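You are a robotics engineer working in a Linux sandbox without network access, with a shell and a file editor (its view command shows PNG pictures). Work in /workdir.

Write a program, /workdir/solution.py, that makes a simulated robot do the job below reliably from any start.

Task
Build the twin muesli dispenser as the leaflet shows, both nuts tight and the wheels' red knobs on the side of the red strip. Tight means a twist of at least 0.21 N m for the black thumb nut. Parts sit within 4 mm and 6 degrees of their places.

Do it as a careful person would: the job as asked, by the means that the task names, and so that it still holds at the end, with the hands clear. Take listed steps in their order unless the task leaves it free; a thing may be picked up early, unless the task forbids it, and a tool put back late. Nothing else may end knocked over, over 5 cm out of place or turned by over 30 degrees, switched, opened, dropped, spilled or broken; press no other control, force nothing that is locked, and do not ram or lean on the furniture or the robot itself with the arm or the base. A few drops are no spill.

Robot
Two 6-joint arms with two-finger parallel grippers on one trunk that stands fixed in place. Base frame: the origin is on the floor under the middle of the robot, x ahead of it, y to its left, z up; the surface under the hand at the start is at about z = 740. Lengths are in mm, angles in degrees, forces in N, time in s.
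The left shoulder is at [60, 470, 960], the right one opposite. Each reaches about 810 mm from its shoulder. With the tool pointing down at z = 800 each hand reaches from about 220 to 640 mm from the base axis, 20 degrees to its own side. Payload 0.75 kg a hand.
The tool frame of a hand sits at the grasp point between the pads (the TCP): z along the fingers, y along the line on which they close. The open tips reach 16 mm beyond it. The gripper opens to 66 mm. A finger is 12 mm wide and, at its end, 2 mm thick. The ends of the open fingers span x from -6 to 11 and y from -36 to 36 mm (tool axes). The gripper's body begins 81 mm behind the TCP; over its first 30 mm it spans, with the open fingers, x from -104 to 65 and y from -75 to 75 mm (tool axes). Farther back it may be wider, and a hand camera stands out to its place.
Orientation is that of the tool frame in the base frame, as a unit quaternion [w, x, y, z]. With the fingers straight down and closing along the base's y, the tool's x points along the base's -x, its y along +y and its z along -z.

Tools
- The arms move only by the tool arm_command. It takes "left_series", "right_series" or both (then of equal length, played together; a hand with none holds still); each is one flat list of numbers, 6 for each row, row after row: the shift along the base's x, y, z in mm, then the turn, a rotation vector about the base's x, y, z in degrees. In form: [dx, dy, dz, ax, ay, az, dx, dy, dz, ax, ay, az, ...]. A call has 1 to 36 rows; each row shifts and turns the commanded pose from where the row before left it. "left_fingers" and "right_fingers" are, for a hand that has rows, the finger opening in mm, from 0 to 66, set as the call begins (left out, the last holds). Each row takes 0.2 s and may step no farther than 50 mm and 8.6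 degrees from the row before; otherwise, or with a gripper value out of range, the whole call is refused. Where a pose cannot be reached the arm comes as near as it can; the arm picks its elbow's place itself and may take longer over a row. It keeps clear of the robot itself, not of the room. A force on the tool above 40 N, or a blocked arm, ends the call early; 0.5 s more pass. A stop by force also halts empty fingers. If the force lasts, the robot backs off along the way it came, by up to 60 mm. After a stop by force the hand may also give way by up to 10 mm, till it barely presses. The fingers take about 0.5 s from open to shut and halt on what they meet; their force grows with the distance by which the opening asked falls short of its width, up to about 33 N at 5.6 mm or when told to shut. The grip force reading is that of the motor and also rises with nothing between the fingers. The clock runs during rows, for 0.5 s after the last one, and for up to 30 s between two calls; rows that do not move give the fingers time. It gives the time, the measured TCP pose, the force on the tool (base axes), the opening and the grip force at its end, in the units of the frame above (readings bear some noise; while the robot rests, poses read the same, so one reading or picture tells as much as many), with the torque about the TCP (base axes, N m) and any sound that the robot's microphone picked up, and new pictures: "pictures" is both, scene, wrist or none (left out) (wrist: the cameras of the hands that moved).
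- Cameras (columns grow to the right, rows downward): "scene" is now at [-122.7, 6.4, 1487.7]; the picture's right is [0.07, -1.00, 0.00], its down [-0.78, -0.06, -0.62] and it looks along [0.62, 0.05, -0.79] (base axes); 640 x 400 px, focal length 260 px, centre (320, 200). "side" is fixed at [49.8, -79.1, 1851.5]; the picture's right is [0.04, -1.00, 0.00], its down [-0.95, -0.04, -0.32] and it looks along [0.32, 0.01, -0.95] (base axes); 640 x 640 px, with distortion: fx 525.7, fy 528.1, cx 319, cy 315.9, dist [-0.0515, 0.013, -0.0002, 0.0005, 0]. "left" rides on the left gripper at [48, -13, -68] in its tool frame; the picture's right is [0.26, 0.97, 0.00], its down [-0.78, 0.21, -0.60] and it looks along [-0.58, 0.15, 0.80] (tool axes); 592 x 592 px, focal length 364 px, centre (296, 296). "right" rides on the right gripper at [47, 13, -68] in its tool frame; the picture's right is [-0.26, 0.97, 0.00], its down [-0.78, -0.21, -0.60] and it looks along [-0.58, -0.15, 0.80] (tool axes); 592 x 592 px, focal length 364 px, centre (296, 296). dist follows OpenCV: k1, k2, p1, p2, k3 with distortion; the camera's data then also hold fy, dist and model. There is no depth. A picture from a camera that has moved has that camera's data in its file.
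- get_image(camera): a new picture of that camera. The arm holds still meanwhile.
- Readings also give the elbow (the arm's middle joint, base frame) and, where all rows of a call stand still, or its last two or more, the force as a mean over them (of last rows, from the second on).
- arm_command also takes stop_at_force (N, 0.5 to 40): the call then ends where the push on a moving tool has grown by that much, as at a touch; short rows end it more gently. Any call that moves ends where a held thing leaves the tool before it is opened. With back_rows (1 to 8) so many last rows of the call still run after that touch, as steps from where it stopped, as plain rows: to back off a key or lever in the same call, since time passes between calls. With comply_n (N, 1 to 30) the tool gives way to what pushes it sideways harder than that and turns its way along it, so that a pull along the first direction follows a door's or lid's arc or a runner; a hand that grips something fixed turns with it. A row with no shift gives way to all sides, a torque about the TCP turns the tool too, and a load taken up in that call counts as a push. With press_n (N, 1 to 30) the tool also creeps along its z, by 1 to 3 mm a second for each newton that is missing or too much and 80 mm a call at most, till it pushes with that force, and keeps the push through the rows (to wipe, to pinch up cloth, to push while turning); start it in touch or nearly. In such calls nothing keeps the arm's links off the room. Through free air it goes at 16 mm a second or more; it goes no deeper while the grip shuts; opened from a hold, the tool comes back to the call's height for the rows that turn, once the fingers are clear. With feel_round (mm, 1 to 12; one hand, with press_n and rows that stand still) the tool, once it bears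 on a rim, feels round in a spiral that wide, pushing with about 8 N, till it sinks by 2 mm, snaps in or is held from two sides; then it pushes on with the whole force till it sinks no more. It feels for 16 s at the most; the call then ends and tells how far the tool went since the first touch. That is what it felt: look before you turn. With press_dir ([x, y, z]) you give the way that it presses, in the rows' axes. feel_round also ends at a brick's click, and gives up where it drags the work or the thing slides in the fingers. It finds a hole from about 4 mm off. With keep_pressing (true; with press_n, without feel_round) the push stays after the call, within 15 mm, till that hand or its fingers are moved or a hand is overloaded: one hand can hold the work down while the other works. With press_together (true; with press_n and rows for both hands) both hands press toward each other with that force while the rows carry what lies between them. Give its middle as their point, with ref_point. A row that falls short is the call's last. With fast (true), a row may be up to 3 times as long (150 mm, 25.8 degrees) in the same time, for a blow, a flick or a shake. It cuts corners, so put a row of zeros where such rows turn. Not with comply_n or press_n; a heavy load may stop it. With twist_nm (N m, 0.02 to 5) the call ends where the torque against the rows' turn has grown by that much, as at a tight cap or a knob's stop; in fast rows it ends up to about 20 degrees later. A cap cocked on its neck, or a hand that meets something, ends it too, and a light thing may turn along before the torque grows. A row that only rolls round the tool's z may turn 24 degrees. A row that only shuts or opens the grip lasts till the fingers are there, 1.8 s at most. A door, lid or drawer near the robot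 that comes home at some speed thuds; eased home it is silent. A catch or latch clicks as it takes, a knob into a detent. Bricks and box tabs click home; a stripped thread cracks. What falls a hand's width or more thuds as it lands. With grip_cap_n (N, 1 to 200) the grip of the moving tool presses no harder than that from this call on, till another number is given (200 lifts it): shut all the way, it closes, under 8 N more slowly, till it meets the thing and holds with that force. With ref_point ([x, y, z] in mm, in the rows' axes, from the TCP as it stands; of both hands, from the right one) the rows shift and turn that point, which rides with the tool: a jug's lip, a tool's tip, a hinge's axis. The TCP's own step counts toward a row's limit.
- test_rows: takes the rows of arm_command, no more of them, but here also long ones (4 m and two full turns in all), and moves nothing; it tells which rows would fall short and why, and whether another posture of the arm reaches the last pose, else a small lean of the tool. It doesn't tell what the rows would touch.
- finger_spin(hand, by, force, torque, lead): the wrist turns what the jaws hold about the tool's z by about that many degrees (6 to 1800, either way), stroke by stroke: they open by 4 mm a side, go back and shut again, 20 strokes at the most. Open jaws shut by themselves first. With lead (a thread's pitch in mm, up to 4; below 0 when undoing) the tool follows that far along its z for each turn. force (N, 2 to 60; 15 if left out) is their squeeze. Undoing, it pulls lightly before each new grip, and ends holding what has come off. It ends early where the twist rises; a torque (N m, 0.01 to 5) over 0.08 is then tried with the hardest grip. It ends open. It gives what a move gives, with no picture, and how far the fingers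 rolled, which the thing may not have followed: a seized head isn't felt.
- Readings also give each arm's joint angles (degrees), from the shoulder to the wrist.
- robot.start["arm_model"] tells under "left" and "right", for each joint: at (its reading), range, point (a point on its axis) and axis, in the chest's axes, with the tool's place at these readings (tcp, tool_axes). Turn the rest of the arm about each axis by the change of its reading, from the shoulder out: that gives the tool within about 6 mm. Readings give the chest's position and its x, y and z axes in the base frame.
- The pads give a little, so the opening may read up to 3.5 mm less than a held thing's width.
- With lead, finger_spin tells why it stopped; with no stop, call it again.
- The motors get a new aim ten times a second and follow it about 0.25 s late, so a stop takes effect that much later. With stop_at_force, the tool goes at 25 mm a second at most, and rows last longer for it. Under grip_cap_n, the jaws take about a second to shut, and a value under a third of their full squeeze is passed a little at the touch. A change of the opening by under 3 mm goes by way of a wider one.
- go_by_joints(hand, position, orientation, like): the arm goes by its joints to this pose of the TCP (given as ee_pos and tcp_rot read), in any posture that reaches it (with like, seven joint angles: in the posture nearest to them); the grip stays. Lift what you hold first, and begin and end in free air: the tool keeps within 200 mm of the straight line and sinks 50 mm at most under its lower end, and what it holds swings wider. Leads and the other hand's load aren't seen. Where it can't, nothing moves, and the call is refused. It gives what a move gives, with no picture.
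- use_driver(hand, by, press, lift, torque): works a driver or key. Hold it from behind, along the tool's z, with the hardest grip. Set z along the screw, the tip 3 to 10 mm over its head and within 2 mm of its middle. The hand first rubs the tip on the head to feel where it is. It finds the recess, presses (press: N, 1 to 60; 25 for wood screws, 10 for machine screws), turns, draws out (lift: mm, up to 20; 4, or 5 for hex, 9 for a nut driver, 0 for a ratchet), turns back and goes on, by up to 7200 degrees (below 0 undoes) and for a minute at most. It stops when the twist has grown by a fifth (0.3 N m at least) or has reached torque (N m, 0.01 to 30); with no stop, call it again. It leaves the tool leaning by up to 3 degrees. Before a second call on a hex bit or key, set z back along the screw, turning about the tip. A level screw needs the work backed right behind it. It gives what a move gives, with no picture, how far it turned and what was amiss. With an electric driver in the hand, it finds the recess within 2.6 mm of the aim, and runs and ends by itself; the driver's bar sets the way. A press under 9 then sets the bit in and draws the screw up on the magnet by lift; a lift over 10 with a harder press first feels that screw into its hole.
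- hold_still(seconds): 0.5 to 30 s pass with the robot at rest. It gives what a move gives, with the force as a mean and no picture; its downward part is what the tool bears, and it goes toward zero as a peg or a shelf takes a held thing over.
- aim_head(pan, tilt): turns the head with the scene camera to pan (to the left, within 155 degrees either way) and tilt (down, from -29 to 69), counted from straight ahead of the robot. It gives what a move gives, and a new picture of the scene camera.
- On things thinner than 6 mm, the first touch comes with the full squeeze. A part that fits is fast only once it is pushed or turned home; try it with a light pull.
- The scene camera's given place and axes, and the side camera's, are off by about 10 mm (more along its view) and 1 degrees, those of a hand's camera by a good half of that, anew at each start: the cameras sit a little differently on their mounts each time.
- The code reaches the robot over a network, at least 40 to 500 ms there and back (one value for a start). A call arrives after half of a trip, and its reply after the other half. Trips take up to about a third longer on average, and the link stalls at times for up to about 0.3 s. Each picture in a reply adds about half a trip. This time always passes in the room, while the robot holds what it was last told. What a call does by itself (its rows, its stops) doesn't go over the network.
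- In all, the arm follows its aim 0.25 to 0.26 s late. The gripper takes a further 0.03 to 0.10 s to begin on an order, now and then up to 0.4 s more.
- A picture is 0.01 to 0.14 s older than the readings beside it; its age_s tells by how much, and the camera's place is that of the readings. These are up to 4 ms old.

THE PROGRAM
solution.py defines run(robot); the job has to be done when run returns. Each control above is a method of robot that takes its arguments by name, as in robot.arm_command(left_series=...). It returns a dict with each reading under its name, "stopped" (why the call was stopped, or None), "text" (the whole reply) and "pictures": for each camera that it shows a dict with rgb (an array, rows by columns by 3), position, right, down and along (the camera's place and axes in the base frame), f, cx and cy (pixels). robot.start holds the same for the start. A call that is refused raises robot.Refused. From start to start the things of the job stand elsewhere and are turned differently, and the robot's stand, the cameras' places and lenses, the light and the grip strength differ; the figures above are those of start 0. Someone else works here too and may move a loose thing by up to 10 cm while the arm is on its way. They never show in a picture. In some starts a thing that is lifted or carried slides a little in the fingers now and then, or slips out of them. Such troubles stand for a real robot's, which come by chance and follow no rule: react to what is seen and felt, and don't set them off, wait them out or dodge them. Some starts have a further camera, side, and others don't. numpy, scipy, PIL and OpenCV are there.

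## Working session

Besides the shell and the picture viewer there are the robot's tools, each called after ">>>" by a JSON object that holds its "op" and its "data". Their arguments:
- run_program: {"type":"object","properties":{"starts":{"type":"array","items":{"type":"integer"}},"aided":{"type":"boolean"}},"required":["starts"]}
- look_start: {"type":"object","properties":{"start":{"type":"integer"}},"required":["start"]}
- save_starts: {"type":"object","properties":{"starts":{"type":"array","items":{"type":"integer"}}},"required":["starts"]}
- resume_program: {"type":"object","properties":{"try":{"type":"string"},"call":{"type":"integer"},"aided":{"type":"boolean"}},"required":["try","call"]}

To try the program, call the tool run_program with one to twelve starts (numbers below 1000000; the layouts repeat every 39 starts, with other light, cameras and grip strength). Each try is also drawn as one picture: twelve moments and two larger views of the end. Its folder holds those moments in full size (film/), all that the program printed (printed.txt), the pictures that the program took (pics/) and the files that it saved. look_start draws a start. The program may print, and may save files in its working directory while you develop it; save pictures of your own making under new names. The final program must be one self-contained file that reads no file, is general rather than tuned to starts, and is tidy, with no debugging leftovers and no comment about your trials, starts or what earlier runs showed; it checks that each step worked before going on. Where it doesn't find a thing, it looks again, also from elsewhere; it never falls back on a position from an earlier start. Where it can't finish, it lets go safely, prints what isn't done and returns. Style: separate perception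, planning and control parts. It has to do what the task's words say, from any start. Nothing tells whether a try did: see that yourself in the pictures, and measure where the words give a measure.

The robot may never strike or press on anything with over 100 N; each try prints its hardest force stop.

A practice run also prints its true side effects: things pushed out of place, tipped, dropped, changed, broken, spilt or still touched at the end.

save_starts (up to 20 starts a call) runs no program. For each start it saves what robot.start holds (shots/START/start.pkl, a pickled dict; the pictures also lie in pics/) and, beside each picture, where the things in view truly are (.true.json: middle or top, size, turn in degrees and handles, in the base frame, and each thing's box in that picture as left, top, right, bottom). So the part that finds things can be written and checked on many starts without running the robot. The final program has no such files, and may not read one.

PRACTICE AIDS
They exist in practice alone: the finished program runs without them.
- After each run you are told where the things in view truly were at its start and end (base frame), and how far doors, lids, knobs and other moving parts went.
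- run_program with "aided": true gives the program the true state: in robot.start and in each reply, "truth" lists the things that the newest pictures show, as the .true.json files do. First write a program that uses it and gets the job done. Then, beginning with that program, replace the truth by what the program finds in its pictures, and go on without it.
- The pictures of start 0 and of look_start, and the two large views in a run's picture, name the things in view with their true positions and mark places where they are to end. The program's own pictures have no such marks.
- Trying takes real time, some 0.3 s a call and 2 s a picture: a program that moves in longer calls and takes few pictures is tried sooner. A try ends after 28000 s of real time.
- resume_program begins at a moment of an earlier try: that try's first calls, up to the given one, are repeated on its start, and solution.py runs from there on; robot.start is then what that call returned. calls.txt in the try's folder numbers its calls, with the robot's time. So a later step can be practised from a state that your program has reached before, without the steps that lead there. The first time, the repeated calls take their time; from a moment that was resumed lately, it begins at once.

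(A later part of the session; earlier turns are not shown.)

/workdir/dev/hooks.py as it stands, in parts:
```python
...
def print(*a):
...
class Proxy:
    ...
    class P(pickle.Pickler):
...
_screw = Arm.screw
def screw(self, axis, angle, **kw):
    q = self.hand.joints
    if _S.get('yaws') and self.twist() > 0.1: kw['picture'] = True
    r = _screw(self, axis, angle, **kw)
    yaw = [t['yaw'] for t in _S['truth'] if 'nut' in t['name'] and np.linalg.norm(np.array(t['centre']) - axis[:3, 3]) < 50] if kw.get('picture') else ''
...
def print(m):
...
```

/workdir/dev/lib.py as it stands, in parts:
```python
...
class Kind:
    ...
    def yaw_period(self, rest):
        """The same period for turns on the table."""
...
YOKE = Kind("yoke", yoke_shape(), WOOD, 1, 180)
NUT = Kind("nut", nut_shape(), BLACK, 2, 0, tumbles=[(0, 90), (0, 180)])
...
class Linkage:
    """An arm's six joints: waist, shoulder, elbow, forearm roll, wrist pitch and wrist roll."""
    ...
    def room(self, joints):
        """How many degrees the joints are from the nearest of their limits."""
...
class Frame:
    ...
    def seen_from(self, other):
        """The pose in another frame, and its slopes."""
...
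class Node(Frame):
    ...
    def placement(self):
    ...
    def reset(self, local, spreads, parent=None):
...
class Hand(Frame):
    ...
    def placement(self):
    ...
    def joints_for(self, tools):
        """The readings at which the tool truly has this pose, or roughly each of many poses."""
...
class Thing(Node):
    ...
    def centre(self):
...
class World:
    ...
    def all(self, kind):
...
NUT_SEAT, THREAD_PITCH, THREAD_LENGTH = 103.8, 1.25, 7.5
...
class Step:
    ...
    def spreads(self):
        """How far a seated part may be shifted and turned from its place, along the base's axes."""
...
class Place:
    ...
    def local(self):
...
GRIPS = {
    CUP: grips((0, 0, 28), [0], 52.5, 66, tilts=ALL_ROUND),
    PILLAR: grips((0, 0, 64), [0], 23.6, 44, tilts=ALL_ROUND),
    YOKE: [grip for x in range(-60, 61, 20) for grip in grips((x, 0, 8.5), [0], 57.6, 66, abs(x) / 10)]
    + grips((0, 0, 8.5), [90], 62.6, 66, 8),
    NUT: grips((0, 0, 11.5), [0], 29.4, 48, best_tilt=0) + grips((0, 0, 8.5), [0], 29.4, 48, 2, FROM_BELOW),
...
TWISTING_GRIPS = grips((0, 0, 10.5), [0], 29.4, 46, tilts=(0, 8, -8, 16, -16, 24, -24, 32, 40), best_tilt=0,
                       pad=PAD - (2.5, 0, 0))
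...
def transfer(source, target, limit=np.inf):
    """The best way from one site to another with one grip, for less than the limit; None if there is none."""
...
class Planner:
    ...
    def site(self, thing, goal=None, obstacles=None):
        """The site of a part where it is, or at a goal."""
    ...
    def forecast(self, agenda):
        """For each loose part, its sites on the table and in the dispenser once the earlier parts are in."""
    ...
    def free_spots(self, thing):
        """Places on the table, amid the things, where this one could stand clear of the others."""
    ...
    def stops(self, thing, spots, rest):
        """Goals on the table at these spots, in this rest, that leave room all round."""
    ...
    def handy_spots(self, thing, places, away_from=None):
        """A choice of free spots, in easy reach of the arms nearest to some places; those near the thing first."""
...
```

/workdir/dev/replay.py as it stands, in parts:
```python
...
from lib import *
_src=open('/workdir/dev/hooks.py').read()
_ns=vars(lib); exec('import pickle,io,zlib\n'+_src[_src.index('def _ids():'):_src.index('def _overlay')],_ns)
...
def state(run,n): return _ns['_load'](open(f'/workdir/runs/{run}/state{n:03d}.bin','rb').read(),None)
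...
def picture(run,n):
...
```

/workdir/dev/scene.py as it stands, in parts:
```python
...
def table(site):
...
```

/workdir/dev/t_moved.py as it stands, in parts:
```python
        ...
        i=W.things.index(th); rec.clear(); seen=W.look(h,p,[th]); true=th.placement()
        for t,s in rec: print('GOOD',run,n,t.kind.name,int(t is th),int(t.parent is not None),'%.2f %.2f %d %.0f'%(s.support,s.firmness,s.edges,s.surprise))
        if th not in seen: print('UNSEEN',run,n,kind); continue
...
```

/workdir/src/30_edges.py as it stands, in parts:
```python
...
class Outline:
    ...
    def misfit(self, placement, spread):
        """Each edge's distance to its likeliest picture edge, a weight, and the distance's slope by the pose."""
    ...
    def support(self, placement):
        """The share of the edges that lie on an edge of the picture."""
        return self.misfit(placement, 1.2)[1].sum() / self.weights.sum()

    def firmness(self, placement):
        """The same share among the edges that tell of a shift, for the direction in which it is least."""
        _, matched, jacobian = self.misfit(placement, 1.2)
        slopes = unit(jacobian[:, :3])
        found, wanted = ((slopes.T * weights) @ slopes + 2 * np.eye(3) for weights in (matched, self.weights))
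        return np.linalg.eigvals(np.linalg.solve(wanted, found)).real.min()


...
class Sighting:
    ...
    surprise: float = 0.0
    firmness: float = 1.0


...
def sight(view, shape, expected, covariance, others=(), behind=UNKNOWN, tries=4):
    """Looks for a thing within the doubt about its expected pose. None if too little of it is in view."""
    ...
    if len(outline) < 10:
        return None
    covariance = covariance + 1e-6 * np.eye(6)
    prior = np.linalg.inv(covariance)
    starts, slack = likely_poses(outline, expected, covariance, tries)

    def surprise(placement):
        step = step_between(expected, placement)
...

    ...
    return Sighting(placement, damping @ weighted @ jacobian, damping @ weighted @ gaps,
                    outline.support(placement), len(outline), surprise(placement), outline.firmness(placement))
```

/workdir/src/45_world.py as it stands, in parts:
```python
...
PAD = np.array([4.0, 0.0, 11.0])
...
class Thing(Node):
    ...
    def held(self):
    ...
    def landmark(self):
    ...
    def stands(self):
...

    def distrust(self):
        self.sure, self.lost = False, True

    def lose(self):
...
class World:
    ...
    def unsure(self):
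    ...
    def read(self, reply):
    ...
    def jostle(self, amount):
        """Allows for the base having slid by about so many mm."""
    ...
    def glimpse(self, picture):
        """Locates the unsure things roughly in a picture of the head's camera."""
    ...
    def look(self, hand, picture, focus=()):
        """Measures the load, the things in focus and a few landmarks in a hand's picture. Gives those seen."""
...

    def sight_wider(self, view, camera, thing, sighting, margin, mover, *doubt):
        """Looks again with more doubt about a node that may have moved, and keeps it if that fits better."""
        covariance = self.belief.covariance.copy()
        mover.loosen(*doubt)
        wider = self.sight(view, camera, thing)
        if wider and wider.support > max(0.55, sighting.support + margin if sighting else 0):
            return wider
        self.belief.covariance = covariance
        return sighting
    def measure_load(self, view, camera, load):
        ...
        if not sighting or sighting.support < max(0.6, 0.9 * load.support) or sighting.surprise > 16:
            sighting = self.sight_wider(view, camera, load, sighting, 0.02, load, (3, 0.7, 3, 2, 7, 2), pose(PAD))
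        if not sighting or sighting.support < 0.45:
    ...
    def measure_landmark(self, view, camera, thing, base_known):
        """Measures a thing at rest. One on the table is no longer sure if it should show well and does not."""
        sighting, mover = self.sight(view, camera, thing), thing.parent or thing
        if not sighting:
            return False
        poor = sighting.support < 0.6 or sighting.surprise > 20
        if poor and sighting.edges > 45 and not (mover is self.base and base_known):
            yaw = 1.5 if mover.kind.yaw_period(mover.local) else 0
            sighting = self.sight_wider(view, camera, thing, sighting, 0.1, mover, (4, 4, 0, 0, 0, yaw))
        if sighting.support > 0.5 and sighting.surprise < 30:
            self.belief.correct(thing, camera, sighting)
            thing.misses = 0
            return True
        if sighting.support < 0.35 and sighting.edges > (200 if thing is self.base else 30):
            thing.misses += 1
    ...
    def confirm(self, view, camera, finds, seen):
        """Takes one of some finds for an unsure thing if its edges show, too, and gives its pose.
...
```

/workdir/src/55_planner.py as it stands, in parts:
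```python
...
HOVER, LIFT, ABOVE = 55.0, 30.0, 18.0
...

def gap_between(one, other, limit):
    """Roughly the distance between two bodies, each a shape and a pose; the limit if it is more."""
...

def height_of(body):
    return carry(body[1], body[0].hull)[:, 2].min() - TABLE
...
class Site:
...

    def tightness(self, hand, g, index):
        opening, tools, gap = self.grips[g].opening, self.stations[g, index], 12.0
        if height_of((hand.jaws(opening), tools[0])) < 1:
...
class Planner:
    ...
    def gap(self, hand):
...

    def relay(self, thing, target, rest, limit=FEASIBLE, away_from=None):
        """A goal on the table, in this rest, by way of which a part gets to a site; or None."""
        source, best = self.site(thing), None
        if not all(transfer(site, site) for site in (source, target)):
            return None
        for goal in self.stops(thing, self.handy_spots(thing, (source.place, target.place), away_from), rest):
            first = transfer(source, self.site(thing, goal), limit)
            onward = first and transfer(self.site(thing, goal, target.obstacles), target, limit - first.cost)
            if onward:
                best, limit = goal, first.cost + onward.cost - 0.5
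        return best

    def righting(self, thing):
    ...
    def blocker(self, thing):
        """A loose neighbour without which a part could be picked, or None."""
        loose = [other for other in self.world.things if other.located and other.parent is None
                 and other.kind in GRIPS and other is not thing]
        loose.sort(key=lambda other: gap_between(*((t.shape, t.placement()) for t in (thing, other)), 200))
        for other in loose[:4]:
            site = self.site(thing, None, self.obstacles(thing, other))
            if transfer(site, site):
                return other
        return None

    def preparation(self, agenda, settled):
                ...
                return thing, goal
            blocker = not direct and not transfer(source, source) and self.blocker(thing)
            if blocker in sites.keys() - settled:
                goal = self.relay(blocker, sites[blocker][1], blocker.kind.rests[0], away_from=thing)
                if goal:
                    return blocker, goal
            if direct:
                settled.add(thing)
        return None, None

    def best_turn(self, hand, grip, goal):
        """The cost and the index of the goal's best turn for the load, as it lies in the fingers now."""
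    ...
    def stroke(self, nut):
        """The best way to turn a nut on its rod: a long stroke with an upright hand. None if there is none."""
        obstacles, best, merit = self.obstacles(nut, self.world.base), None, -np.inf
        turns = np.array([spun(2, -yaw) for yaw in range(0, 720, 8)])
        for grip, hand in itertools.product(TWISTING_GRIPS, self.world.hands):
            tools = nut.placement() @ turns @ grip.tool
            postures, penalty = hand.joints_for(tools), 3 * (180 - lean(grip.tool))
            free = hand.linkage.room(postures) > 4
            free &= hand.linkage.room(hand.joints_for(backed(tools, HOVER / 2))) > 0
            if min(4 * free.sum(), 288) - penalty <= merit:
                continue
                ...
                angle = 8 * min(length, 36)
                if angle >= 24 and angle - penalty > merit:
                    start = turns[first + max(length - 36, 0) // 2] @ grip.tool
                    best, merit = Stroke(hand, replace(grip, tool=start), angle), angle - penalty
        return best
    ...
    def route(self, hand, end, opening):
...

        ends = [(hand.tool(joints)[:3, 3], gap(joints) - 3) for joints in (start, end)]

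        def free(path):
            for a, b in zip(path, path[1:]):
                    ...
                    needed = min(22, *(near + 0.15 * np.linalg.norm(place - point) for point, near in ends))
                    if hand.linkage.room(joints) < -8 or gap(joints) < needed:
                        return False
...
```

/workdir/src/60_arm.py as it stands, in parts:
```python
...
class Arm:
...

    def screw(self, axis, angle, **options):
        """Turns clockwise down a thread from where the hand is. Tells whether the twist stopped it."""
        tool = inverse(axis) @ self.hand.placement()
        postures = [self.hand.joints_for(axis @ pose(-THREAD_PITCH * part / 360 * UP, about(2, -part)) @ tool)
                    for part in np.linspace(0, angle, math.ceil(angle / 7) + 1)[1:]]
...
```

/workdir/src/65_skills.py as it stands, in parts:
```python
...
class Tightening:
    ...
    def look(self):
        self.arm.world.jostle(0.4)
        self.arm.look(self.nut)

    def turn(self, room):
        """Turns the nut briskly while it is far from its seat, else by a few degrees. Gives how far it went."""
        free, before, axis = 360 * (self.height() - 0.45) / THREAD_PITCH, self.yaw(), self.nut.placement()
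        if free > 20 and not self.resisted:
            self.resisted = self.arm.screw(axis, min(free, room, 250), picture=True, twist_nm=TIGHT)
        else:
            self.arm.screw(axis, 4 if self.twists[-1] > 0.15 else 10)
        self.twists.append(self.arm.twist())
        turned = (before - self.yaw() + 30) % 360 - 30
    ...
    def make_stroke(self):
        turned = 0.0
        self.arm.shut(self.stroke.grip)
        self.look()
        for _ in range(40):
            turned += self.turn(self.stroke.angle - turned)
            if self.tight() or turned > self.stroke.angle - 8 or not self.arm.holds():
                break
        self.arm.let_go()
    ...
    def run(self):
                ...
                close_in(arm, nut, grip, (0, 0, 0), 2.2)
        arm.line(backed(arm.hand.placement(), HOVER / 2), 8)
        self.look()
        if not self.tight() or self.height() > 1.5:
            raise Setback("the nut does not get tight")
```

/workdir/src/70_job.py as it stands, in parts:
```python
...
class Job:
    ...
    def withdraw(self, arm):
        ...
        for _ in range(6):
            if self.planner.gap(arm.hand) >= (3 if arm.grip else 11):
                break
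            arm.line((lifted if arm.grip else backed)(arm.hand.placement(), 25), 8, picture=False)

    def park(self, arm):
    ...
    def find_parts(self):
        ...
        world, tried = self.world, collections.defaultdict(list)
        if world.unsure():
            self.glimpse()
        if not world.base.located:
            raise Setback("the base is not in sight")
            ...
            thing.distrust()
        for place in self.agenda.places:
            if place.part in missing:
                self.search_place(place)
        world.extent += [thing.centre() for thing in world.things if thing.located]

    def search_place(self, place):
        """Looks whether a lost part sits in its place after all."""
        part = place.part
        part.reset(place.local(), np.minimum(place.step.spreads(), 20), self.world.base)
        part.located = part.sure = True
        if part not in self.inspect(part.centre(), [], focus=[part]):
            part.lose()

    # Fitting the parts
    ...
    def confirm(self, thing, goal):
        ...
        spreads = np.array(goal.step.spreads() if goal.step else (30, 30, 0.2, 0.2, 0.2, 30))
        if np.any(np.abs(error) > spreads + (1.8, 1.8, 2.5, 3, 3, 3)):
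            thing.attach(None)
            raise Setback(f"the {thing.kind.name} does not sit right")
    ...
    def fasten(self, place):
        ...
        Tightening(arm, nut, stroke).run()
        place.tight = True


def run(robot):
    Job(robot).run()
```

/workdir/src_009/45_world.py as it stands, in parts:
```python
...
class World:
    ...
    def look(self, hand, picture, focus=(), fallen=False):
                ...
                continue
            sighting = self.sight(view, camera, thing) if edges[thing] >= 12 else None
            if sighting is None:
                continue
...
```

View /workdir/runs/016_start17/film.png

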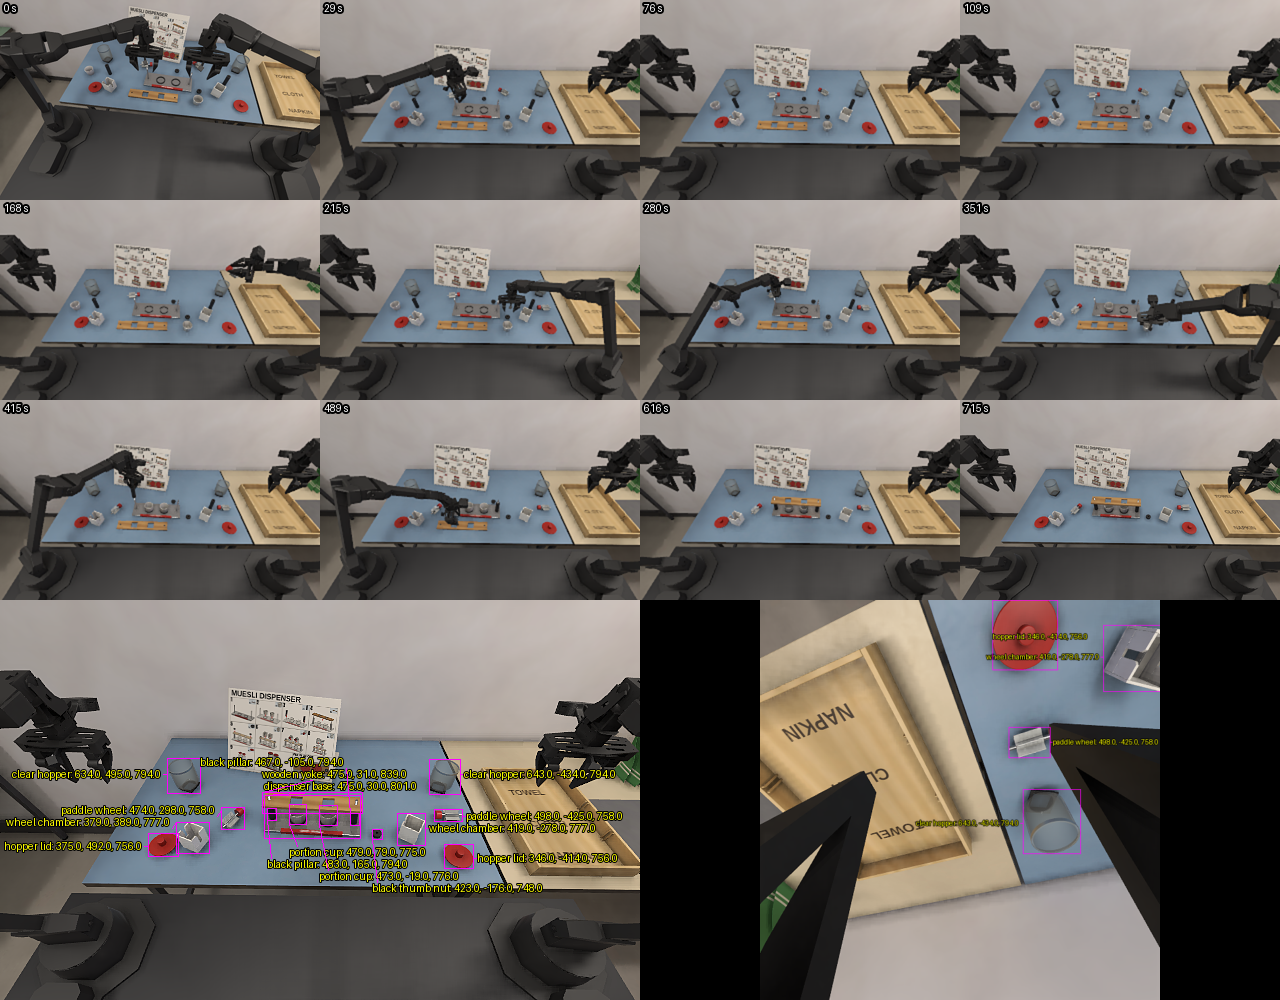

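```bash
cd /workdir/dev; export OMP_NUM_THREADS=1; PYTHONPATH=.:$PYTHONPATH python ../tmp/s17.py | cut -c1-900; grep -n "def gripper_shape" -A22 ../src/25_parts.py;  grep -n "def jaws_shape" -B2 -A16 ../src/25_parts.py
```

```text
13 [('lea', array([776., 153.])), ('bas', array([477.,  32.])), ('yok', array([360., 114.])), ('cup', array([ 346., -155.])), ('nut', array([ 425., -168.])), ('nut', array([557., -85.])), ('whe', array([609., 202.])), ('whe', array([ 647., -166.]))] -93.01091497947336
[ 425.09 -168.49  748.51]
   right 0 tilt 0 strain 0.0 best 0.0;   right 1 tilt 10 strain 0.1 best 0.1;   right 2 tilt 20 strain 0.5 best 0.6;   right 3 tilt 30 strain 1.2 best 3.1;   right 4 tilt 35 strain 1.6 best 4.2;   right 5 tilt 40 strain 2.0 best 5.3;   right 6 tilt 45 strain 2.4 best 6.9;   right 7 tilt 50 strain 3.0 best inf;   right 8 tilt 60 strain 4.2 best inf;   right 9 tilt 10 strain 0.1 best 0.2;   right 10 tilt 20 strain 0.5 best 0.7;   right 11 tilt 30 strain 1.0 best 1.6;   right 12 tilt 40 strain 1.7 best 3.5;   right 13 tilt 50 strain 2.6 best inf;   right 14 tilt 60 strain 3.9 best inf;   right 15 tilt 70 strain 5.9 best inf;   right 16 tilt 70 strain 5.5 best inf;
[556.63 -85.36 748.47]
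   right 1 tilt 10 strain 3.3 best 5.0;   right 2 tilt 20 strain 1.3 best 3.3;   right 3 tilt 30 strain 1.1 best 6.7;   right 4 tilt 35 strain 1.5 best inf;   right 5 tilt 40 strain 2.1 best inf;   right 6 tilt 45 strain 2.8 best inf;   right 7 tilt 50 strain 3.6 best inf;   right 8 tilt 60 strain 5.3 best inf;   right 9 tilt 10 strain 3.2 best inf;   right 10 tilt 20 strain 1.8 best inf;   right 11 tilt 30 strain 1.7 best 6.5;   right 12 tilt 40 strain 2.3 best inf;   right 13 tilt 50 strain 3.5 best inf;   right 14 tilt 60 strain 5.1 best inf;   right 15 tilt 70 strain 7.4 best inf;   right 16 tilt 70 strain 7.2 best inf;
55 [('lea', array([777., 152.])), ('bas', array([477.,  32.])), ('yok', array([361., 114.])), ('cup', array([ 346., -156.])), ('nut', array([ 426., -175.])), ('nut', array([557., -85.]))] -93.08382307515784
[ 425.92 -174.52  748.49]
   right 0 tilt 0 strain 0.0 best 0.1;   right 1 tilt 10 strain 0.1 best 0.2;   right 2 tilt 20 strain 0.5 best 0.6;   right 3 tilt 30 strain 1.2 best 2.6;   right 4 tilt 35 strain 1.6 best 4.9;   right 5 tilt 40 strain 2.0 best 7.5;   right 6 tilt 45 strain 2.4 best inf;   right 7 tilt 50 strain 3.0 best inf;   right 8 tilt 60 strain 4.2 best inf;   right 9 tilt 10 strain 0.1 best 0.1;   right 10 tilt 20 strain 0.5 best 0.7;   right 11 tilt 30 strain 1.0 best 2.0;   right 12 tilt 40 strain 1.7 best 4.4;   right 13 tilt 50 strain 2.6 best inf;   right 14 tilt 60 strain 3.9 best inf;   right 15 tilt 70 strain 5.9 best inf;   right 16 tilt 70 strain 5.5 best inf;
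[556.55 -85.38 748.5 ]
   right 1 tilt 10 strain 3.2 best 5.3;   right 2 tilt 20 strain 1.3 best 3.6;   right 3 tilt 30 strain 1.1 best inf;   right 4 tilt 35 strain 1.5 best inf;   right 5 tilt 40 strain 2.1 best inf;   right 6 tilt 45 strain 2.8 best inf;   right 7 tilt 50 strain 3.6 best inf;   right 8 tilt 60 strain 5.3 best inf;   right 9 tilt 10 strain 3.2 best inf;   right 10 tilt 20 strain 1.8 best inf;   right 11 tilt 30 strain 1.7 best inf;   right 12 tilt 40 strain 2.3 best inf;   right 13 tilt 50 strain 3.5 best inf;   right 14 tilt 60 strain 5.2 best inf;   right 15 tilt 70 strain 7.4 best inf;   right 16 tilt 70 strain 7.2 best inf;
[556.55 -85.38 748.5 ] [485.35 166.4  850.99]
   right 1 tilt 10 strain 3.2 best inf;   right 2 tilt 20 strain 1.3 best inf;   right 3 tilt 30 strain 1.1 best inf;   right 4 tilt 35 strain 1.5 best inf;   right 5 tilt 40 strain 2.1 best inf;   right 6 tilt 45 strain 2.8 best inf;   right 7 tilt 50 strain 3.6 best inf;   right 8 tilt 60 strain 5.3 best inf;   right 9 tilt 10 strain 3.2 best inf;   right 10 tilt 20 strain 1.8 best inf;   right 11 tilt 30 strain 1.7 best inf;   right 12 tilt 40 strain 2.3 best inf;   right 13 tilt 50 strain 3.5 best inf;   right 14 tilt 60 strain 5.2 best inf;   right 15 tilt 70 strain 7.4 best inf;   right 16 tilt 70 strain 7.2 best inf;
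   left 0 tilt 0 strain 0.0 best 0.0;   left 1 tilt 10 strain 0.1 best 0.1;   left 2 tilt 20 strain 0.3 best 0.4;   left 3 tilt 30 strain 0.9 best 0.9;   left 4 tilt 35 strain 1.3 best 1.4;   left 5 tilt 40 strain 1.8 best 1.9;   left 6 tilt 45 strain 2.2 best 2.3;   left 7 tilt 50 strain 2.7 best 2.8;   left 8 tilt 60 strain 3.8 best 3.9;   left 9 tilt 10 strain 0.2 best 0.2;   left 10 tilt 20 strain 0.5 best 0.5;   left 11 tilt 30 strain 1.0 best 1.0;   left 12 tilt 40 strain 1.6 best 1.7;   left 13 tilt 50 strain 2.4 best 2.5;   left 14 tilt 60 strain 3.5 best 3.7;   left 15 tilt 70 strain 5.1 best 5.3;   left 16 tilt 70 strain 4.8 best 4.9;   right 8 tilt 60 strain 5.2 best 5.3;   right 14 tilt 60 strain 5.6 best 6.0;   right 15 tilt 70 strain 7.5 best 7.8;   right 16 tilt 70 strain 7.6 best 8.3;
[ 425.92 -174.52  748.49] [ 470.83 -103.21  851.3 ]
   right 0 tilt 0 strain 0.0 best 1.4;   right 1 tilt 10 strain 0.1 best 0.1;   right 2 tilt 20 strain 0.5 best 1.2;   right 3 tilt 30 strain 1.2 best 1.6;   right 4 tilt 35 strain 1.6 best 1.8;   right 5 tilt 40 strain 2.0 best 2.3;   right 6 tilt 45 strain 2.4 best 2.8;   right 7 tilt 50 strain 3.0 best 3.4;   right 8 tilt 60 strain 4.2 best inf;   right 9 tilt 10 strain 0.1 best 0.7;   right 10 tilt 20 strain 0.5 best 1.3;   right 11 tilt 30 strain 1.0 best 1.5;   right 12 tilt 40 strain 1.7 best 2.1;   right 13 tilt 50 strain 2.6 best 3.5;   right 14 tilt 60 strain 3.9 best inf;   right 15 tilt 70 strain 5.9 best inf;   right 16 tilt 70 strain 5.5 best inf;
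   left 4 tilt 35 strain 2.5 best 2.7;   left 5 tilt 40 strain 1.8 best 2.0;   left 6 tilt 45 strain 2.0 best 2.1;   left 7 tilt 50 strain 2.6 best 2.7;   left 8 tilt 60 strain 4.2 best 4.3;   left 12 tilt 40 strain 2.6 best 2.6;   left 13 tilt 50 strain 2.9 best 3.0;   left 14 tilt 60 strain 4.3 best 4.6;   left 15 tilt 70 strain 6.0 best 6.3;   left 16 tilt 70 strain 5.9 best 6.4;   right 0 tilt 0 strain 0.1 best 0.1;   right 1 tilt 10 strain 0.1 best 0.1;   right 2 tilt 20 strain 0.3 best 0.4;   right 3 tilt 30 strain 0.8 best 0.9;   right 4 tilt 35 strain 1.2 best 1.3;   right 5 tilt 40 strain 1.7 best 1.8;   right 6 tilt 45 strain 2.2 best 2.2;   right 7 tilt 50 strain 2.7 best 2.7;   right 8 tilt 60 strain 3.8 best 3.9;   right 9 tilt 10 strain 0.3 best 0.3;   right 10 tilt 20 strain 0.6 best 0.6;   right 11 tilt 30 strain 1.0 best 1.1;   right 12 tilt 40 strain 1.7 best 1.7;   rig
128 [('lea', array([776., 152.])), ('bas', array([477.,  32.])), ('nut', array([ 426., -174.])), ('nut', array([556., -85.]))] -93.06279784689585
[ 425.92 -174.02  748.34]
   right 0 tilt 0 strain 0.0 best 1.8;   right 1 tilt 10 strain 0.1 best 0.1;   right 2 tilt 20 strain 0.5 best 1.2;   right 3 tilt 30 strain 1.2 best 1.6;   right 4 tilt 35 strain 1.6 best 1.8;   right 5 tilt 40 strain 2.0 best 2.3;   right 6 tilt 45 strain 2.4 best 2.8;   right 7 tilt 50 strain 3.0 best 3.4;   right 8 tilt 60 strain 4.2 best inf;   right 9 tilt 10 strain 0.1 best 0.6;   right 10 tilt 20 strain 0.5 best 1.7;   right 11 tilt 30 strain 1.0 best 1.7;   right 12 tilt 40 strain 1.7 best 2.1;   right 13 tilt 50 strain 2.6 best 3.4;   right 14 tilt 60 strain 3.9 best inf;   right 15 tilt 70 strain 5.9 best inf;   right 16 tilt 70 strain 5.5 best inf;
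[556.28 -84.97 748.53]
   right 1 tilt 10 strain 3.2 best inf;   right 2 tilt 20 strain 1.3 best inf;   right 3 tilt 30 strain 1.1 best inf;   right 4 tilt 35 strain 1.5 best inf;   right 5 tilt 40 strain 2.1 best inf;   right 6 tilt 45 strain 2.8 best inf;   right 7 tilt 50 strain 3.6 best inf;   right 8 tilt 60 strain 5.3 best inf;   right 9 tilt 10 strain 3.2 best inf;   right 10 tilt 20 strain 1.8 best inf;   right 11 tilt 30 strain 1.7 best inf;   right 12 tilt 40 strain 2.3 best inf;   right 13 tilt 50 strain 3.5 best inf;   right 14 tilt 60 strain 5.2 best inf;   right 15 tilt 70 strain 7.4 best inf;   right 16 tilt 70 strain 7.2 best inf;
153:def gripper_shape(side):
154-    shape = Shape()
155-    shape.block(pair(25), pair(75), (-112, -80), BLACK)
156-    shape.solid([(x, y, z) for x, z in ((38, -76), (58, -60), (66, -72), (60, -96), (20, -96))
157-                 for y in (13 * side - 14, 13 * side + 14)], BLACK)
158-    shape.solid([(x, y, z) for x, z in ((-104, -112), (-80, -86), (-30, -110), (-30, -150), (-72, -150))
159-                 for y in pair(26)], BLACK)
160-    shape.drum((40, 45), (-225, -112), BLACK, outline=False)
161-    return shape.finish()
162-
163-
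164-def link_shape(radius, length):
165-    shape = Shape()
166-    shape.drum((radius, radius), (-radius, length + radius / 2), BLACK, outline=False)
167-    return shape.finish()
168-
169-
132-
133-@functools.cache
134:def jaws_shape(opening):
135-    """The two fingers, with the edges that the hand's camera sees."""
136-    shape = Shape(1.5)
137-    back, front, outside = (-0.9, -0.1, 15.6), (8.8, 0.1, 16.0), (8.8, 1.6, 16.0)
138-    tip = [back, front, outside, (-0.9, 1.4, 15.6), (-23.2, 6.15, -45), (-23.2, 26, -45),
139-           (-20, 24.6, -36), (19.3, 24.6, -36), (19.3, 3.5, -36)]
140-    root = [(x, y, z) for z, xs, ys in ((-32, (-19, 19), (4.5, 23)), (-43, (-25, 31), (5.5, 27)),
141-                                       (-55, (-26, 32), (7, 28)), (-81, (-22, 22), (7, 29)))
142-            for x in xs for y in ys]
143-    for side in pair(1):
144-        finger = pose((0, side * opening / 2, 0), np.diag([1, side, 1]))
145-        shape.solid(carry(finger, tip), BLACK)
146-        shape.solid(carry(finger, root), BLACK)
147-        shape.path([(-23.2, 6.15, -45), back, front], frame=finger)
148-        shape.path([outside, (15.0, 15.3, -15)], frame=finger)
149-    return shape.finish()
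150-
```

```bash
cd /workdir/dev; export OMP_NUM_THREADS=1; cat > ../tmp/s17.py <<'E'
from replay import *
import time
J=state('016_start17',13);W,P=J.world,J.planner
t=[t for t in W.all(NUT) if t.centre()[0]>500][0]
src,target=P.forecast(J.agenda)[t]; source=P.site(t)
print(len(P.free_spots(t)), [tuple(s[:2].astype(int).tolist()) for s in P.handy_spots(t,(source.place,target.place))])
print([tuple(s[:2].astype(int).tolist()) for s in P.free_spots(t) if abs(s[1])<160])
for g in P.stops(t,[s for s in P.free_spots(t) if abs(s[1])<160],t.kind.rests[0]):
    a=transfer(source,P.site(t,g)); b=transfer(P.site(t,g,target.obstacles),target)
    if a and b: print(g.local[:2,3],a.cost,b.cost)
E
PYTHONPATH=.:$PYTHONPATH python ../tmp/s17.py | cut -c1-900; cat t_mock.py | head -80
```

```text
86 [(350, -250), (500, -175), (475, -200), (575, 0), (575, -100), (550, -200), (525, 250), (450, 325), (500, 325), (575, -300), (575, 325), (550, -375), (450, 450)]
[(575, -125), (575, -100), (575, -75), (575, -50), (575, -25), (575, 0), (575, 25)]
# Logic test: ideal robot, belief = truth. usage: t_mock.py [drop=kind:rest] N...
import json,os
from util import *
import lib
Servo.FRICTION=Servo.FRICTION*0;Servo.LOADED_FRICTION=Servo.FRICTION
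LF={12:(655,50,0),0:(647,-23,-3),1:(669,-55,7),10:(694,-26,8),11:(711,138,5),13:(686,-84,7),14:(746,-33,0),18:(752,49,-8),21:(611,62,7),24:(642,24,8),25:(676,161,3),27:(717,-6,-2),5:(695,-5,1)}
def truth_of(k):
    truth={}
    for f in glob.glob(f'/workdir/shots/{k}/pics/*.true.json'):
        j=json.load(open(f));j=j['things'] if isinstance(j,dict) else j
        for t in j: truth[(t['name'],*t['centre'])]=t
    return list(truth.values())
class Fake:
    class Refused(Exception): pass
    def __init__(s,k,drop):
        s.k=k;s.start=pickle.load(open(f'/workdir/shots/{k}/start.pkl','rb'));s.r={a:b for a,b in s.start.items() if a!='pictures'};s.cmd={};s.rows=0;s.calls=0;s.drop=drop;s.fallen={};s.rng=np.random.default_rng(k)
    def reply(s,name,stopped=None):
        arm=[a for a in s.job.arms.values() if a.hand.name==name][0];L=arm.linkage;q=L.joints(s.cmd[name]);q=q+Servo.SAG*L.loads(q);T=L.tool(q)
        assert L.room(q)>-9,('limit',q)
        s.r[name+'_ee_pos']=T[:3,3];s.r[name+'_tcp_rot']=np.roll(Rotation.from_matrix(T[:3,:3]).as_quat(),1);s.r['stopped']=stopped;s.calls+=1
        return dict(s.r)
    def go_by_joints(s,hand,position,orientation,like):
        s.cmd[hand]=pose(position,Rotation.from_quat(np.roll(orientation,-1)).as_matrix());return s.reply(hand)
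    def aim_head(s,pan,tilt): return dict(s.r,pictures={'scene':None})
    def arm_command(s,pictures,twist_nm=None,**kw):
        name='left' if 'left_series' in kw else 'right';arm=[a for a in s.job.arms.values() if a.hand.name==name][0]
        rows=np.reshape(kw[name+'_series'],(-1,6));assert len(rows)<=36 and np.linalg.norm(rows[:,:3],axis=1).max()<=50 and np.linalg.norm(rows[:,3:],axis=1).max()<=8.6,rows
        if name not in s.cmd: s.cmd[name]=arm.command
        s.rows+=len(rows)+3
        for r in rows: s.cmd[name]=nudged(s.cmd[name],r)
        o=kw.get(name+'_fingers')
        if o is not None: s.r[name+'_opening']=o if o else arm.grip.width-0.5;s.r[name+'_ft_torque']=[0,0,0]
        if s.r[name+'_opening']<30 and arm.grip and not s.job.world.load(arm.hand):
            nut=min(s.job.world.all(NUT),key=lambda n:np.linalg.norm(n.centre()-s.cmd[name][:3,3]))
            if nut.parent and nut.local[2,3]<NUT_SEAT+0.01: s.r[name+'_ft_torque']=[0,0,0.5]
        load=s.job.world.load(arm.hand)
        if s.drop and load and load.kind.name==s.drop[0] and len(rows)>9:
            rest=load.kind.rests[int(s.drop[1])];s.drop=None;s.r[name+'_opening']=0.1
            spots=s.job.planner.free_spots(load);spots=spots[np.argsort(np.linalg.norm(spots-s.home[load][:3,3],axis=1))[:12]]
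            g=list(s.job.planner.stops(load,spots,rest));s.fallen[load]=g[s.rng.integers(len(g))].local
            return s.reply(name,'the held thing left the tool')
        return s.reply(name)
def main(k,drop):
    R=Fake(k,drop);job=R.job=Job(R);W=job.world;out=[];t0=time.time()
    def glimpse(self,picture):
        if not self.base.located:
            for t in truth_of(k):
                th=[x for x in W.all(NAMES[t['name']]) if not x.located][0];th.local=truth_pose(t);th.located=th.sure=True
            lf=W.all(LEAFLET)[0];x,y,a=LF.get(k,(max([640]+[t.local[0,3]+65 for t in W.things if t.located and abs(t.local[1,3])<230]),0,0));lf.local=pose((x,y,740),about(2,a));lf.located=lf.sure=True
            for th in W.things:
                if not th.located: th.local=pose((600,520*(1 if W.all(th.kind)[0].local[1,3]<0 else -1),740))@th.kind.rests[0];th.located=th.sure=True;out.append('made:'+th.kind.name)
            R.home={t:t.local for t in W.things}
        for th,T in R.fallen.items(): th.reset(T,np.zeros(6));th.located=th.sure=True;th.lost=False
        R.fallen={}
        for th in W.things:
            if th.located: th.sure=True;th.lost=False
    World.glimpse=glimpse
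    World.look=lambda self,hand,picture,focus=():{t for t in self.things if t.located}
    Node.loosen=lambda *a:None
    def confirm(self,thing,goal):
        w=min((goal.placement()@t for t in goal.turns),key=lambda w:np.abs(w-thing.placement())[:3,:3].sum());thing.reset(inverse(thing.parent.placement())@w if thing.parent else w,np.zeros(6),thing.parent)
        if not goal.step: out.append('R'+thing.kind.name[:3]+('' if thing.stands() else '%.0f'%lean(w)))
    Job.confirm=confirm
    lib.print=lambda m:out.append('\n     '+m[:150]) if '\n     '+m[:150] not in out else None
    def tighten(self):
        out.append('s%.0f/%d'%(180-lean(self.stroke.grip.tool),self.stroke.angle));TG(self)
    Tightening.run=tighten
    job.run()
    print('%2d'%k,'calls',R.calls,'sim %.0f'%(R.rows*.2),'cpu %.0f'%(time.time()-t0),' '.join(out),flush=True)
TG=Tightening.run
if __name__=='__main__':
    drop=None
    for a in sys.argv[1:]:
        if a.startswith('drop='): drop=a[5:].split(':')
        else: main(int(a),drop)
```

```bash
cd /workdir && cp -r src src_016 && python - <<'E'
def sub(p,*pairs):
    p='/workdir/'+p; s=open(p).read()
    for a,b in zip(pairs[::2],pairs[1::2]):
        assert s.count(a)==1,(p,a,s.count(a)); s=s.replace(a,b)
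    open(p,'w').write(s)
sub('src/30_edges.py',
'''        """The share of the edges that lie on an edge of the picture."""
        return self.misfit(placement, 1.2)[1].sum() / self.weights.sum()

    def firmness(self, placement):
        """The same share among the edges that tell of a shift, for the direction in which it is least."""
        _, matched, jacobian = self.misfit(placement, 1.2)
        slopes = unit(jacobian[:, :3])
        found, wanted = ((slopes.T * weights) @ slopes + 2 * np.eye(3) for weights in (matched, self.weights))
        return np.linalg.eigvals(np.linalg.solve(wanted, found)).real.min()
''','''        """The share of the edges that lie on an edge of the picture: of all, and of those across each direction."""
        _, matched, jacobian = self.misfit(placement, 1.2)
        slopes = unit(jacobian[:, :3])
        found, wanted = ((slopes.T * weights) @ slopes + 2 * np.eye(3) for weights in (matched, self.weights))
        weakest = np.linalg.eigvals(np.linalg.solve(wanted, found)).real.min()
        return min(matched.sum() / self.weights.sum(), 1.12 * weakest)
''',
"    firmness: float = 1.0\n","",
", outline.firmness(placement))",")")
# gap_between moves to the shapes
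s=open('/workdir/src/55_planner.py').read()
a=s.index('def gap_between'); b=s.index('def height_of')
fn=s[a:b]; open('/workdir/src/55_planner.py','w').write(s[:a]+s[b:])
t=open('/workdir/src/20_shape.py').read().rstrip('\n')+'\n\n\n'+fn
open('/workdir/src/20_shape.py','w').write(t)
sub('src/45_world.py',
'''    def distrust(self):
''','''    def body(self):
        return self.shape, self.placement()

    def unsettle(self, with_base=False):
        """Allows for its having moved a little: in the fingers, in the dispenser or on the table."""
        if self.held():
            self.loosen((3, 0.7, 3, 2, 7, 2), pose(PAD))
        elif self.parent:
            self.loosen((0.6, 0.6, 0.6, 0.4, 0.4, 0.4))
            if with_base:
                self.parent.unsettle()
        else:
            self.loosen((4, 4, 0, 0, 0, 1.5 if self.kind.yaw_period(self.local) else 0))

    def distrust(self):
''',
'''    def sight_wider(self, view, camera, thing, sighting, margin, mover, *doubt):
        """Looks again with more doubt about a node that may have moved, and keeps it if that fits better."""
        covariance = self.belief.covariance.copy()
        mover.loosen(*doubt)
        wider = self.sight(view, camera, thing)
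        if wider and wider.support > max(0.55, sighting.support + margin if sighting else 0):
            return wider
''','''    def sight_wider(self, view, camera, thing, sighting, margin, with_base=False):
        """Looks again with more doubt about a thing that may have moved, and keeps that doubt if it fits better."""
        covariance = self.belief.covariance.copy()
        thing.unsettle(with_base)
        wider, needed = self.sight(view, camera, thing), 0.55
        if sighting:
            needed = max(needed, sighting.support + (-0.03 if sighting.surprise > 25 else margin))
        if wider and wider.support > needed:
            return wider
''',
"sighting = self.sight_wider(view, camera, load, sighting, 0.02, load, (3, 0.7, 3, 2, 7, 2), pose(PAD))",
"sighting = self.sight_wider(view, camera, load, sighting, 0.02)",
'''        sighting, mover = self.sight(view, camera, thing), thing.parent or thing
''','''        sighting = self.sight(view, camera, thing)
''',
'''        if poor and sighting.edges > 45 and not (mover is self.base and base_known):
            yaw = 1.5 if mover.kind.yaw_period(mover.local) else 0
            sighting = self.sight_wider(view, camera, thing, sighting, 0.1, mover, (4, 4, 0, 0, 0, yaw))
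''','''        if poor and sighting.edges > 45 and not (thing is self.base and base_known):
            sighting = self.sight_wider(view, camera, thing, sighting, 0.1, not base_known)
''',
'''            thing.misses = 0
            return True
''','''            thing.support, thing.misses = sighting.support, 0
            return True
''',
'''            return None
        thing.reset(find.placement, spreads)
''','''            return None
        body = thing.shape, camera.placement() @ sighting.placement
        if any(gap_between(body, other.body(), 0) < -4 for other in self.things if other.landmark()):
            return None
        thing.reset(find.placement, spreads)
''')
sub('src/55_planner.py',
'''    def relay(self, thing, target, rest, limit=FEASIBLE, away_from=None):
        """A goal on the table, in this rest, by way of which a part gets to a site; or None."""
        source, best = self.site(thing), None
        if not all(transfer(site, site) for site in (source, target)):
            return None
        for goal in self.stops(thing, self.handy_spots(thing, (source.place, target.place), away_from), rest):
            first = transfer(source, self.site(thing, goal), limit)
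            onward = first and transfer(self.site(thing, goal, target.obstacles), target, limit - first.cost)
            if onward:
                best, limit = goal, first.cost + onward.cost - 0.5
        return best
''','''    def relay(self, thing, target, rest, limit=FEASIBLE, away_from=None, all_the_way=True):
        """A goal on the table, in this rest, by way of which a part gets to a site; or None.

        If it need not get all the way, it is enough that it can be picked there among the site's obstacles.
        """
        source, best = self.site(thing), None
        if not (source.usable() and target.usable()):
            return None
        places = (source.place, target.place) if all_the_way else (source.place,)
        for goal in self.stops(thing, self.handy_spots(thing, places, away_from), rest):
            first = transfer(source, self.site(thing, goal), limit)
            stop = first and self.site(thing, goal, target.obstacles)
            onward = first and transfer(stop, target if all_the_way else stop, limit - first.cost)
            if onward:
                best, limit = goal, first.cost + onward.cost - 0.5
        return best
''',
'''    def tightness(self, hand, g, index):
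''','''    def usable(self):
        return transfer(self, self) is not None

    def tightness(self, hand, g, index):
''',
'''        """A loose neighbour without which a part could be picked, or None."""
        loose = [other for other in self.world.things if other.located and other.parent is None
                 and other.kind in GRIPS and other is not thing]
        loose.sort(key=lambda other: gap_between(*((t.shape, t.placement()) for t in (thing, other)), 200))
        for other in loose[:4]:
            site = self.site(thing, None, self.obstacles(thing, other))
            if transfer(site, site):
                return other
        return None
''','''        """A loose neighbour without which a hemmed-in part could be picked, or None."""
        if self.site(thing).usable():
            return None
        loose = [other for other in self.world.things if other.located and other.parent is None
                 and other.kind in GRIPS and other is not thing]
        loose.sort(key=lambda other: gap_between(thing.body(), other.body(), 200))
        return next((other for other in loose[:4]
                     if self.site(thing, None, self.obstacles(thing, other)).usable()), None)

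    def freeing(self, thing, sites, settled):
        """A part and a goal on the table for it, such that this part can still be picked when its turn comes."""
        mover = self.blocker(thing) or thing
        if mover is thing and not thing.stands() or mover is not thing and mover in settled:
            return None, None
        goal = self.relay(mover, sites[mover][1], mover.kind.rests[0], FEASIBLE, thing, all_the_way=False)
        return goal and mover, goal
''',
'''            blocker = not direct and not transfer(source, source) and self.blocker(thing)
            if blocker in sites.keys() - settled:
                goal = self.relay(blocker, sites[blocker][1], blocker.kind.rests[0], away_from=thing)
                if goal:
                    return blocker, goal
            if direct:
                settled.add(thing)
''','''            if direct:
                settled.add(thing)
            elif not source.usable() and all(move := self.freeing(thing, sites, settled)):
                return move
''',
'''        for grip, hand in itertools.product(TWISTING_GRIPS, self.world.hands):
''','''        for (bend, worth), grip, hand in itertools.product(((25, 1.0), (0, 0.6)), TWISTING_GRIPS, self.world.hands):
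''',
'''            free = hand.linkage.room(postures) > 4
''','''            free = (hand.linkage.room(postures) > 4) & (postures[:, 2] > Linkage.STRAIGHT_ELBOW + bend)
''',
"if min(4 * free.sum(), 288) - penalty <= merit:","if worth * min(4 * free.sum(), 288) - penalty <= merit:",
"if angle >= 24 and angle - penalty > merit:","if angle >= 24 and worth * angle - penalty > merit:",
"angle), angle - penalty","angle), worth * angle - penalty",
'''        """The best way to turn a nut on its rod: a long stroke with an upright hand. None if there is none."""
''','''        """The best way to turn a nut on its rod, if any: a long stroke with an upright hand and a bent elbow."""
''',
"if hand.linkage.room(joints) < -8 or gap(joints) < needed:","if hand.linkage.room(joints) < least_room or gap(joints) < needed:",
'''        ends = [(hand.tool(joints)[:3, 3], gap(joints) - 3) for joints in (start, end)]
''','''        ends = [(hand.tool(joints)[:3, 3], gap(joints) - 3) for joints in (start, end)]
        least_room = min(-8, hand.linkage.room(start) - 1)
''')
sub('src/60_arm.py',
'''    def screw(self, axis, angle, **options):
        """Turns clockwise down a thread from where the hand is. Tells whether the twist stopped it."""
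        tool = inverse(axis) @ self.hand.placement()
''','''    def screw(self, axis, tool, angle, **options):
        """Turns clockwise down a thread, from a tool pose in its frame. Tells whether the twist stopped it."""
''')
sub('src/65_skills.py',
'''    def turn(self, room):
        """Turns the nut briskly while it is far from its seat, else by a few degrees. Gives how far it went."""
        free, before, axis = 360 * (self.height() - 0.45) / THREAD_PITCH, self.yaw(), self.nut.placement()
        if free > 20 and not self.resisted:
            self.resisted = self.arm.screw(axis, min(free, room, 250), picture=True, twist_nm=TIGHT)
        else:
            self.arm.screw(axis, 4 if self.twists[-1] > 0.15 else 10)
''','''    def turn(self, hold, room):
        """Turns the nut briskly while it is far from its seat, else by a few degrees. Gives how far it went."""
        free, before = 360 * (self.height() - 0.45) / THREAD_PITCH, self.yaw()
        start = self.nut.placement(), spun(2, before - heading(hold[:, 1])) @ hold
        if free > 20 and not self.resisted:
            self.resisted = self.arm.screw(*start, min(free, room, 250), picture=True, twist_nm=TIGHT)
        else:
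            self.arm.screw(*start, 4 if self.twists[-1] > 0.15 else 10)
''',
'''        turned = 0.0
        self.arm.shut(self.stroke.grip)
        self.look()
        for _ in range(40):
            turned += self.turn(self.stroke.angle - turned)
''','''        self.arm.shut(self.stroke.grip)
        self.look()
        hold, turned = self.arm.hand.seen_from(self.nut)[0], 0.0
        for _ in range(40):
            turned += self.turn(hold, self.stroke.angle - turned)
''',
'''        self.arm.world.jostle(0.4)
        self.arm.look(self.nut)
''','''        self.arm.world.jostle(0.4)
        if self.height() < 1.5:
            self.arm.world.all(YOKE)[0].loosen((0.15, 0.15, 0.15, 0.15, 0.05, 0.05))
        self.arm.look(self.nut)
''',
'''        arm.line(backed(arm.hand.placement(), HOVER / 2), 8)
        self.look()
        if not self.tight()''','''        if not self.tight()''')
sub('src/70_job.py',
'''            if self.planner.gap(arm.hand) >= (3 if arm.grip else 11):
                break
            arm.line((lifted if arm.grip else backed)(arm.hand.placement(), 25), 8, picture=False)
''','''            tool = (lifted if arm.grip else backed)(arm.hand.placement(), 25)
            clear = self.planner.gap(arm.hand) >= (3 if arm.grip else 11)
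            if clear or arm.linkage.room(arm.hand.joints_for(tool)) < -7:
                break
            arm.line(tool, 8, picture=False)
''',
'''        if world.unsure():
            self.glimpse()
''','''        self.search_places(40)
        if world.unsure():
            self.glimpse()
''',
'''        for place in self.agenda.places:
            if place.part in missing:
                self.search_place(place)
''','''        self.search_places(np.inf)
''',
'''    def search_place(self, place):
        """Looks whether a lost part sits in its place after all."""
        part = place.part
        part.reset(place.local(), np.minimum(place.step.spreads(), 20), self.world.base)
        part.located = part.sure = True
        if part not in self.inspect(part.centre(), [], focus=[part]):
            part.lose()
''','''    def search_places(self, reach):
        """Looks for parts in their places, if they were lost within this reach of them."""
        for place in self.agenda.places:
            if place.part and place.part.lost:
                away = self.agenda.goal(place).placement() - place.part.placement()
                if np.linalg.norm(away[:2, 3]) < reach:
                    self.search_place(place)

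    def search_place(self, place):
        """Looks whether a lost part sits in its place after all, or lies askew there."""
        part, last, tried = place.part, place.part.placement(), []
        for doubt, support in (0, 0.5), (5, 0.65):
            part.reset(place.local(), np.minimum(place.step.spreads(), 20) + doubt, self.world.base)
            part.located = part.sure = True
            if part in self.inspect(part.centre(), tried, focus=[part]) and part.support > support:
                part.lost = False
                return self.confirm(part, self.agenda.goal(place))
        part.reset(last, np.zeros(6))
        return part.lose()
''',
'''        if np.any(np.abs(error) > spreads + (1.8, 1.8, 2.5, 3, 3, 3)):
''','''        if np.any(np.abs(error) > spreads + np.multiply((1.8, 1.8, 2.5, 3, 3, 3), 1 if goal.step else 2)):
''',
'''        place.tight = True
''','''        place.tight = True
        self.withdraw(arm)
        self.world.jostle(2)
        arm.look(nut)
''')
sub('dev/hooks.py',"def screw(self, axis, angle, **kw):","def screw(self, axis, tool, angle, **kw):","r = _screw(self, axis, angle, **kw)","r = _screw(self, axis, tool, angle, **kw)")
E
sed -i 's/s.firmness/s.support/g' dev/t_moved.py; python dev/build.py; awk 'length>120{print FILENAME": "FNR}' src/*.py; grep -n "def heading" -A4 src/10_geometry.py
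```

```text
90:def heading(vector):
91-    return math.degrees(math.atan2(vector[1], vector[0]))
92-
93-
94-def lean(frame):
```

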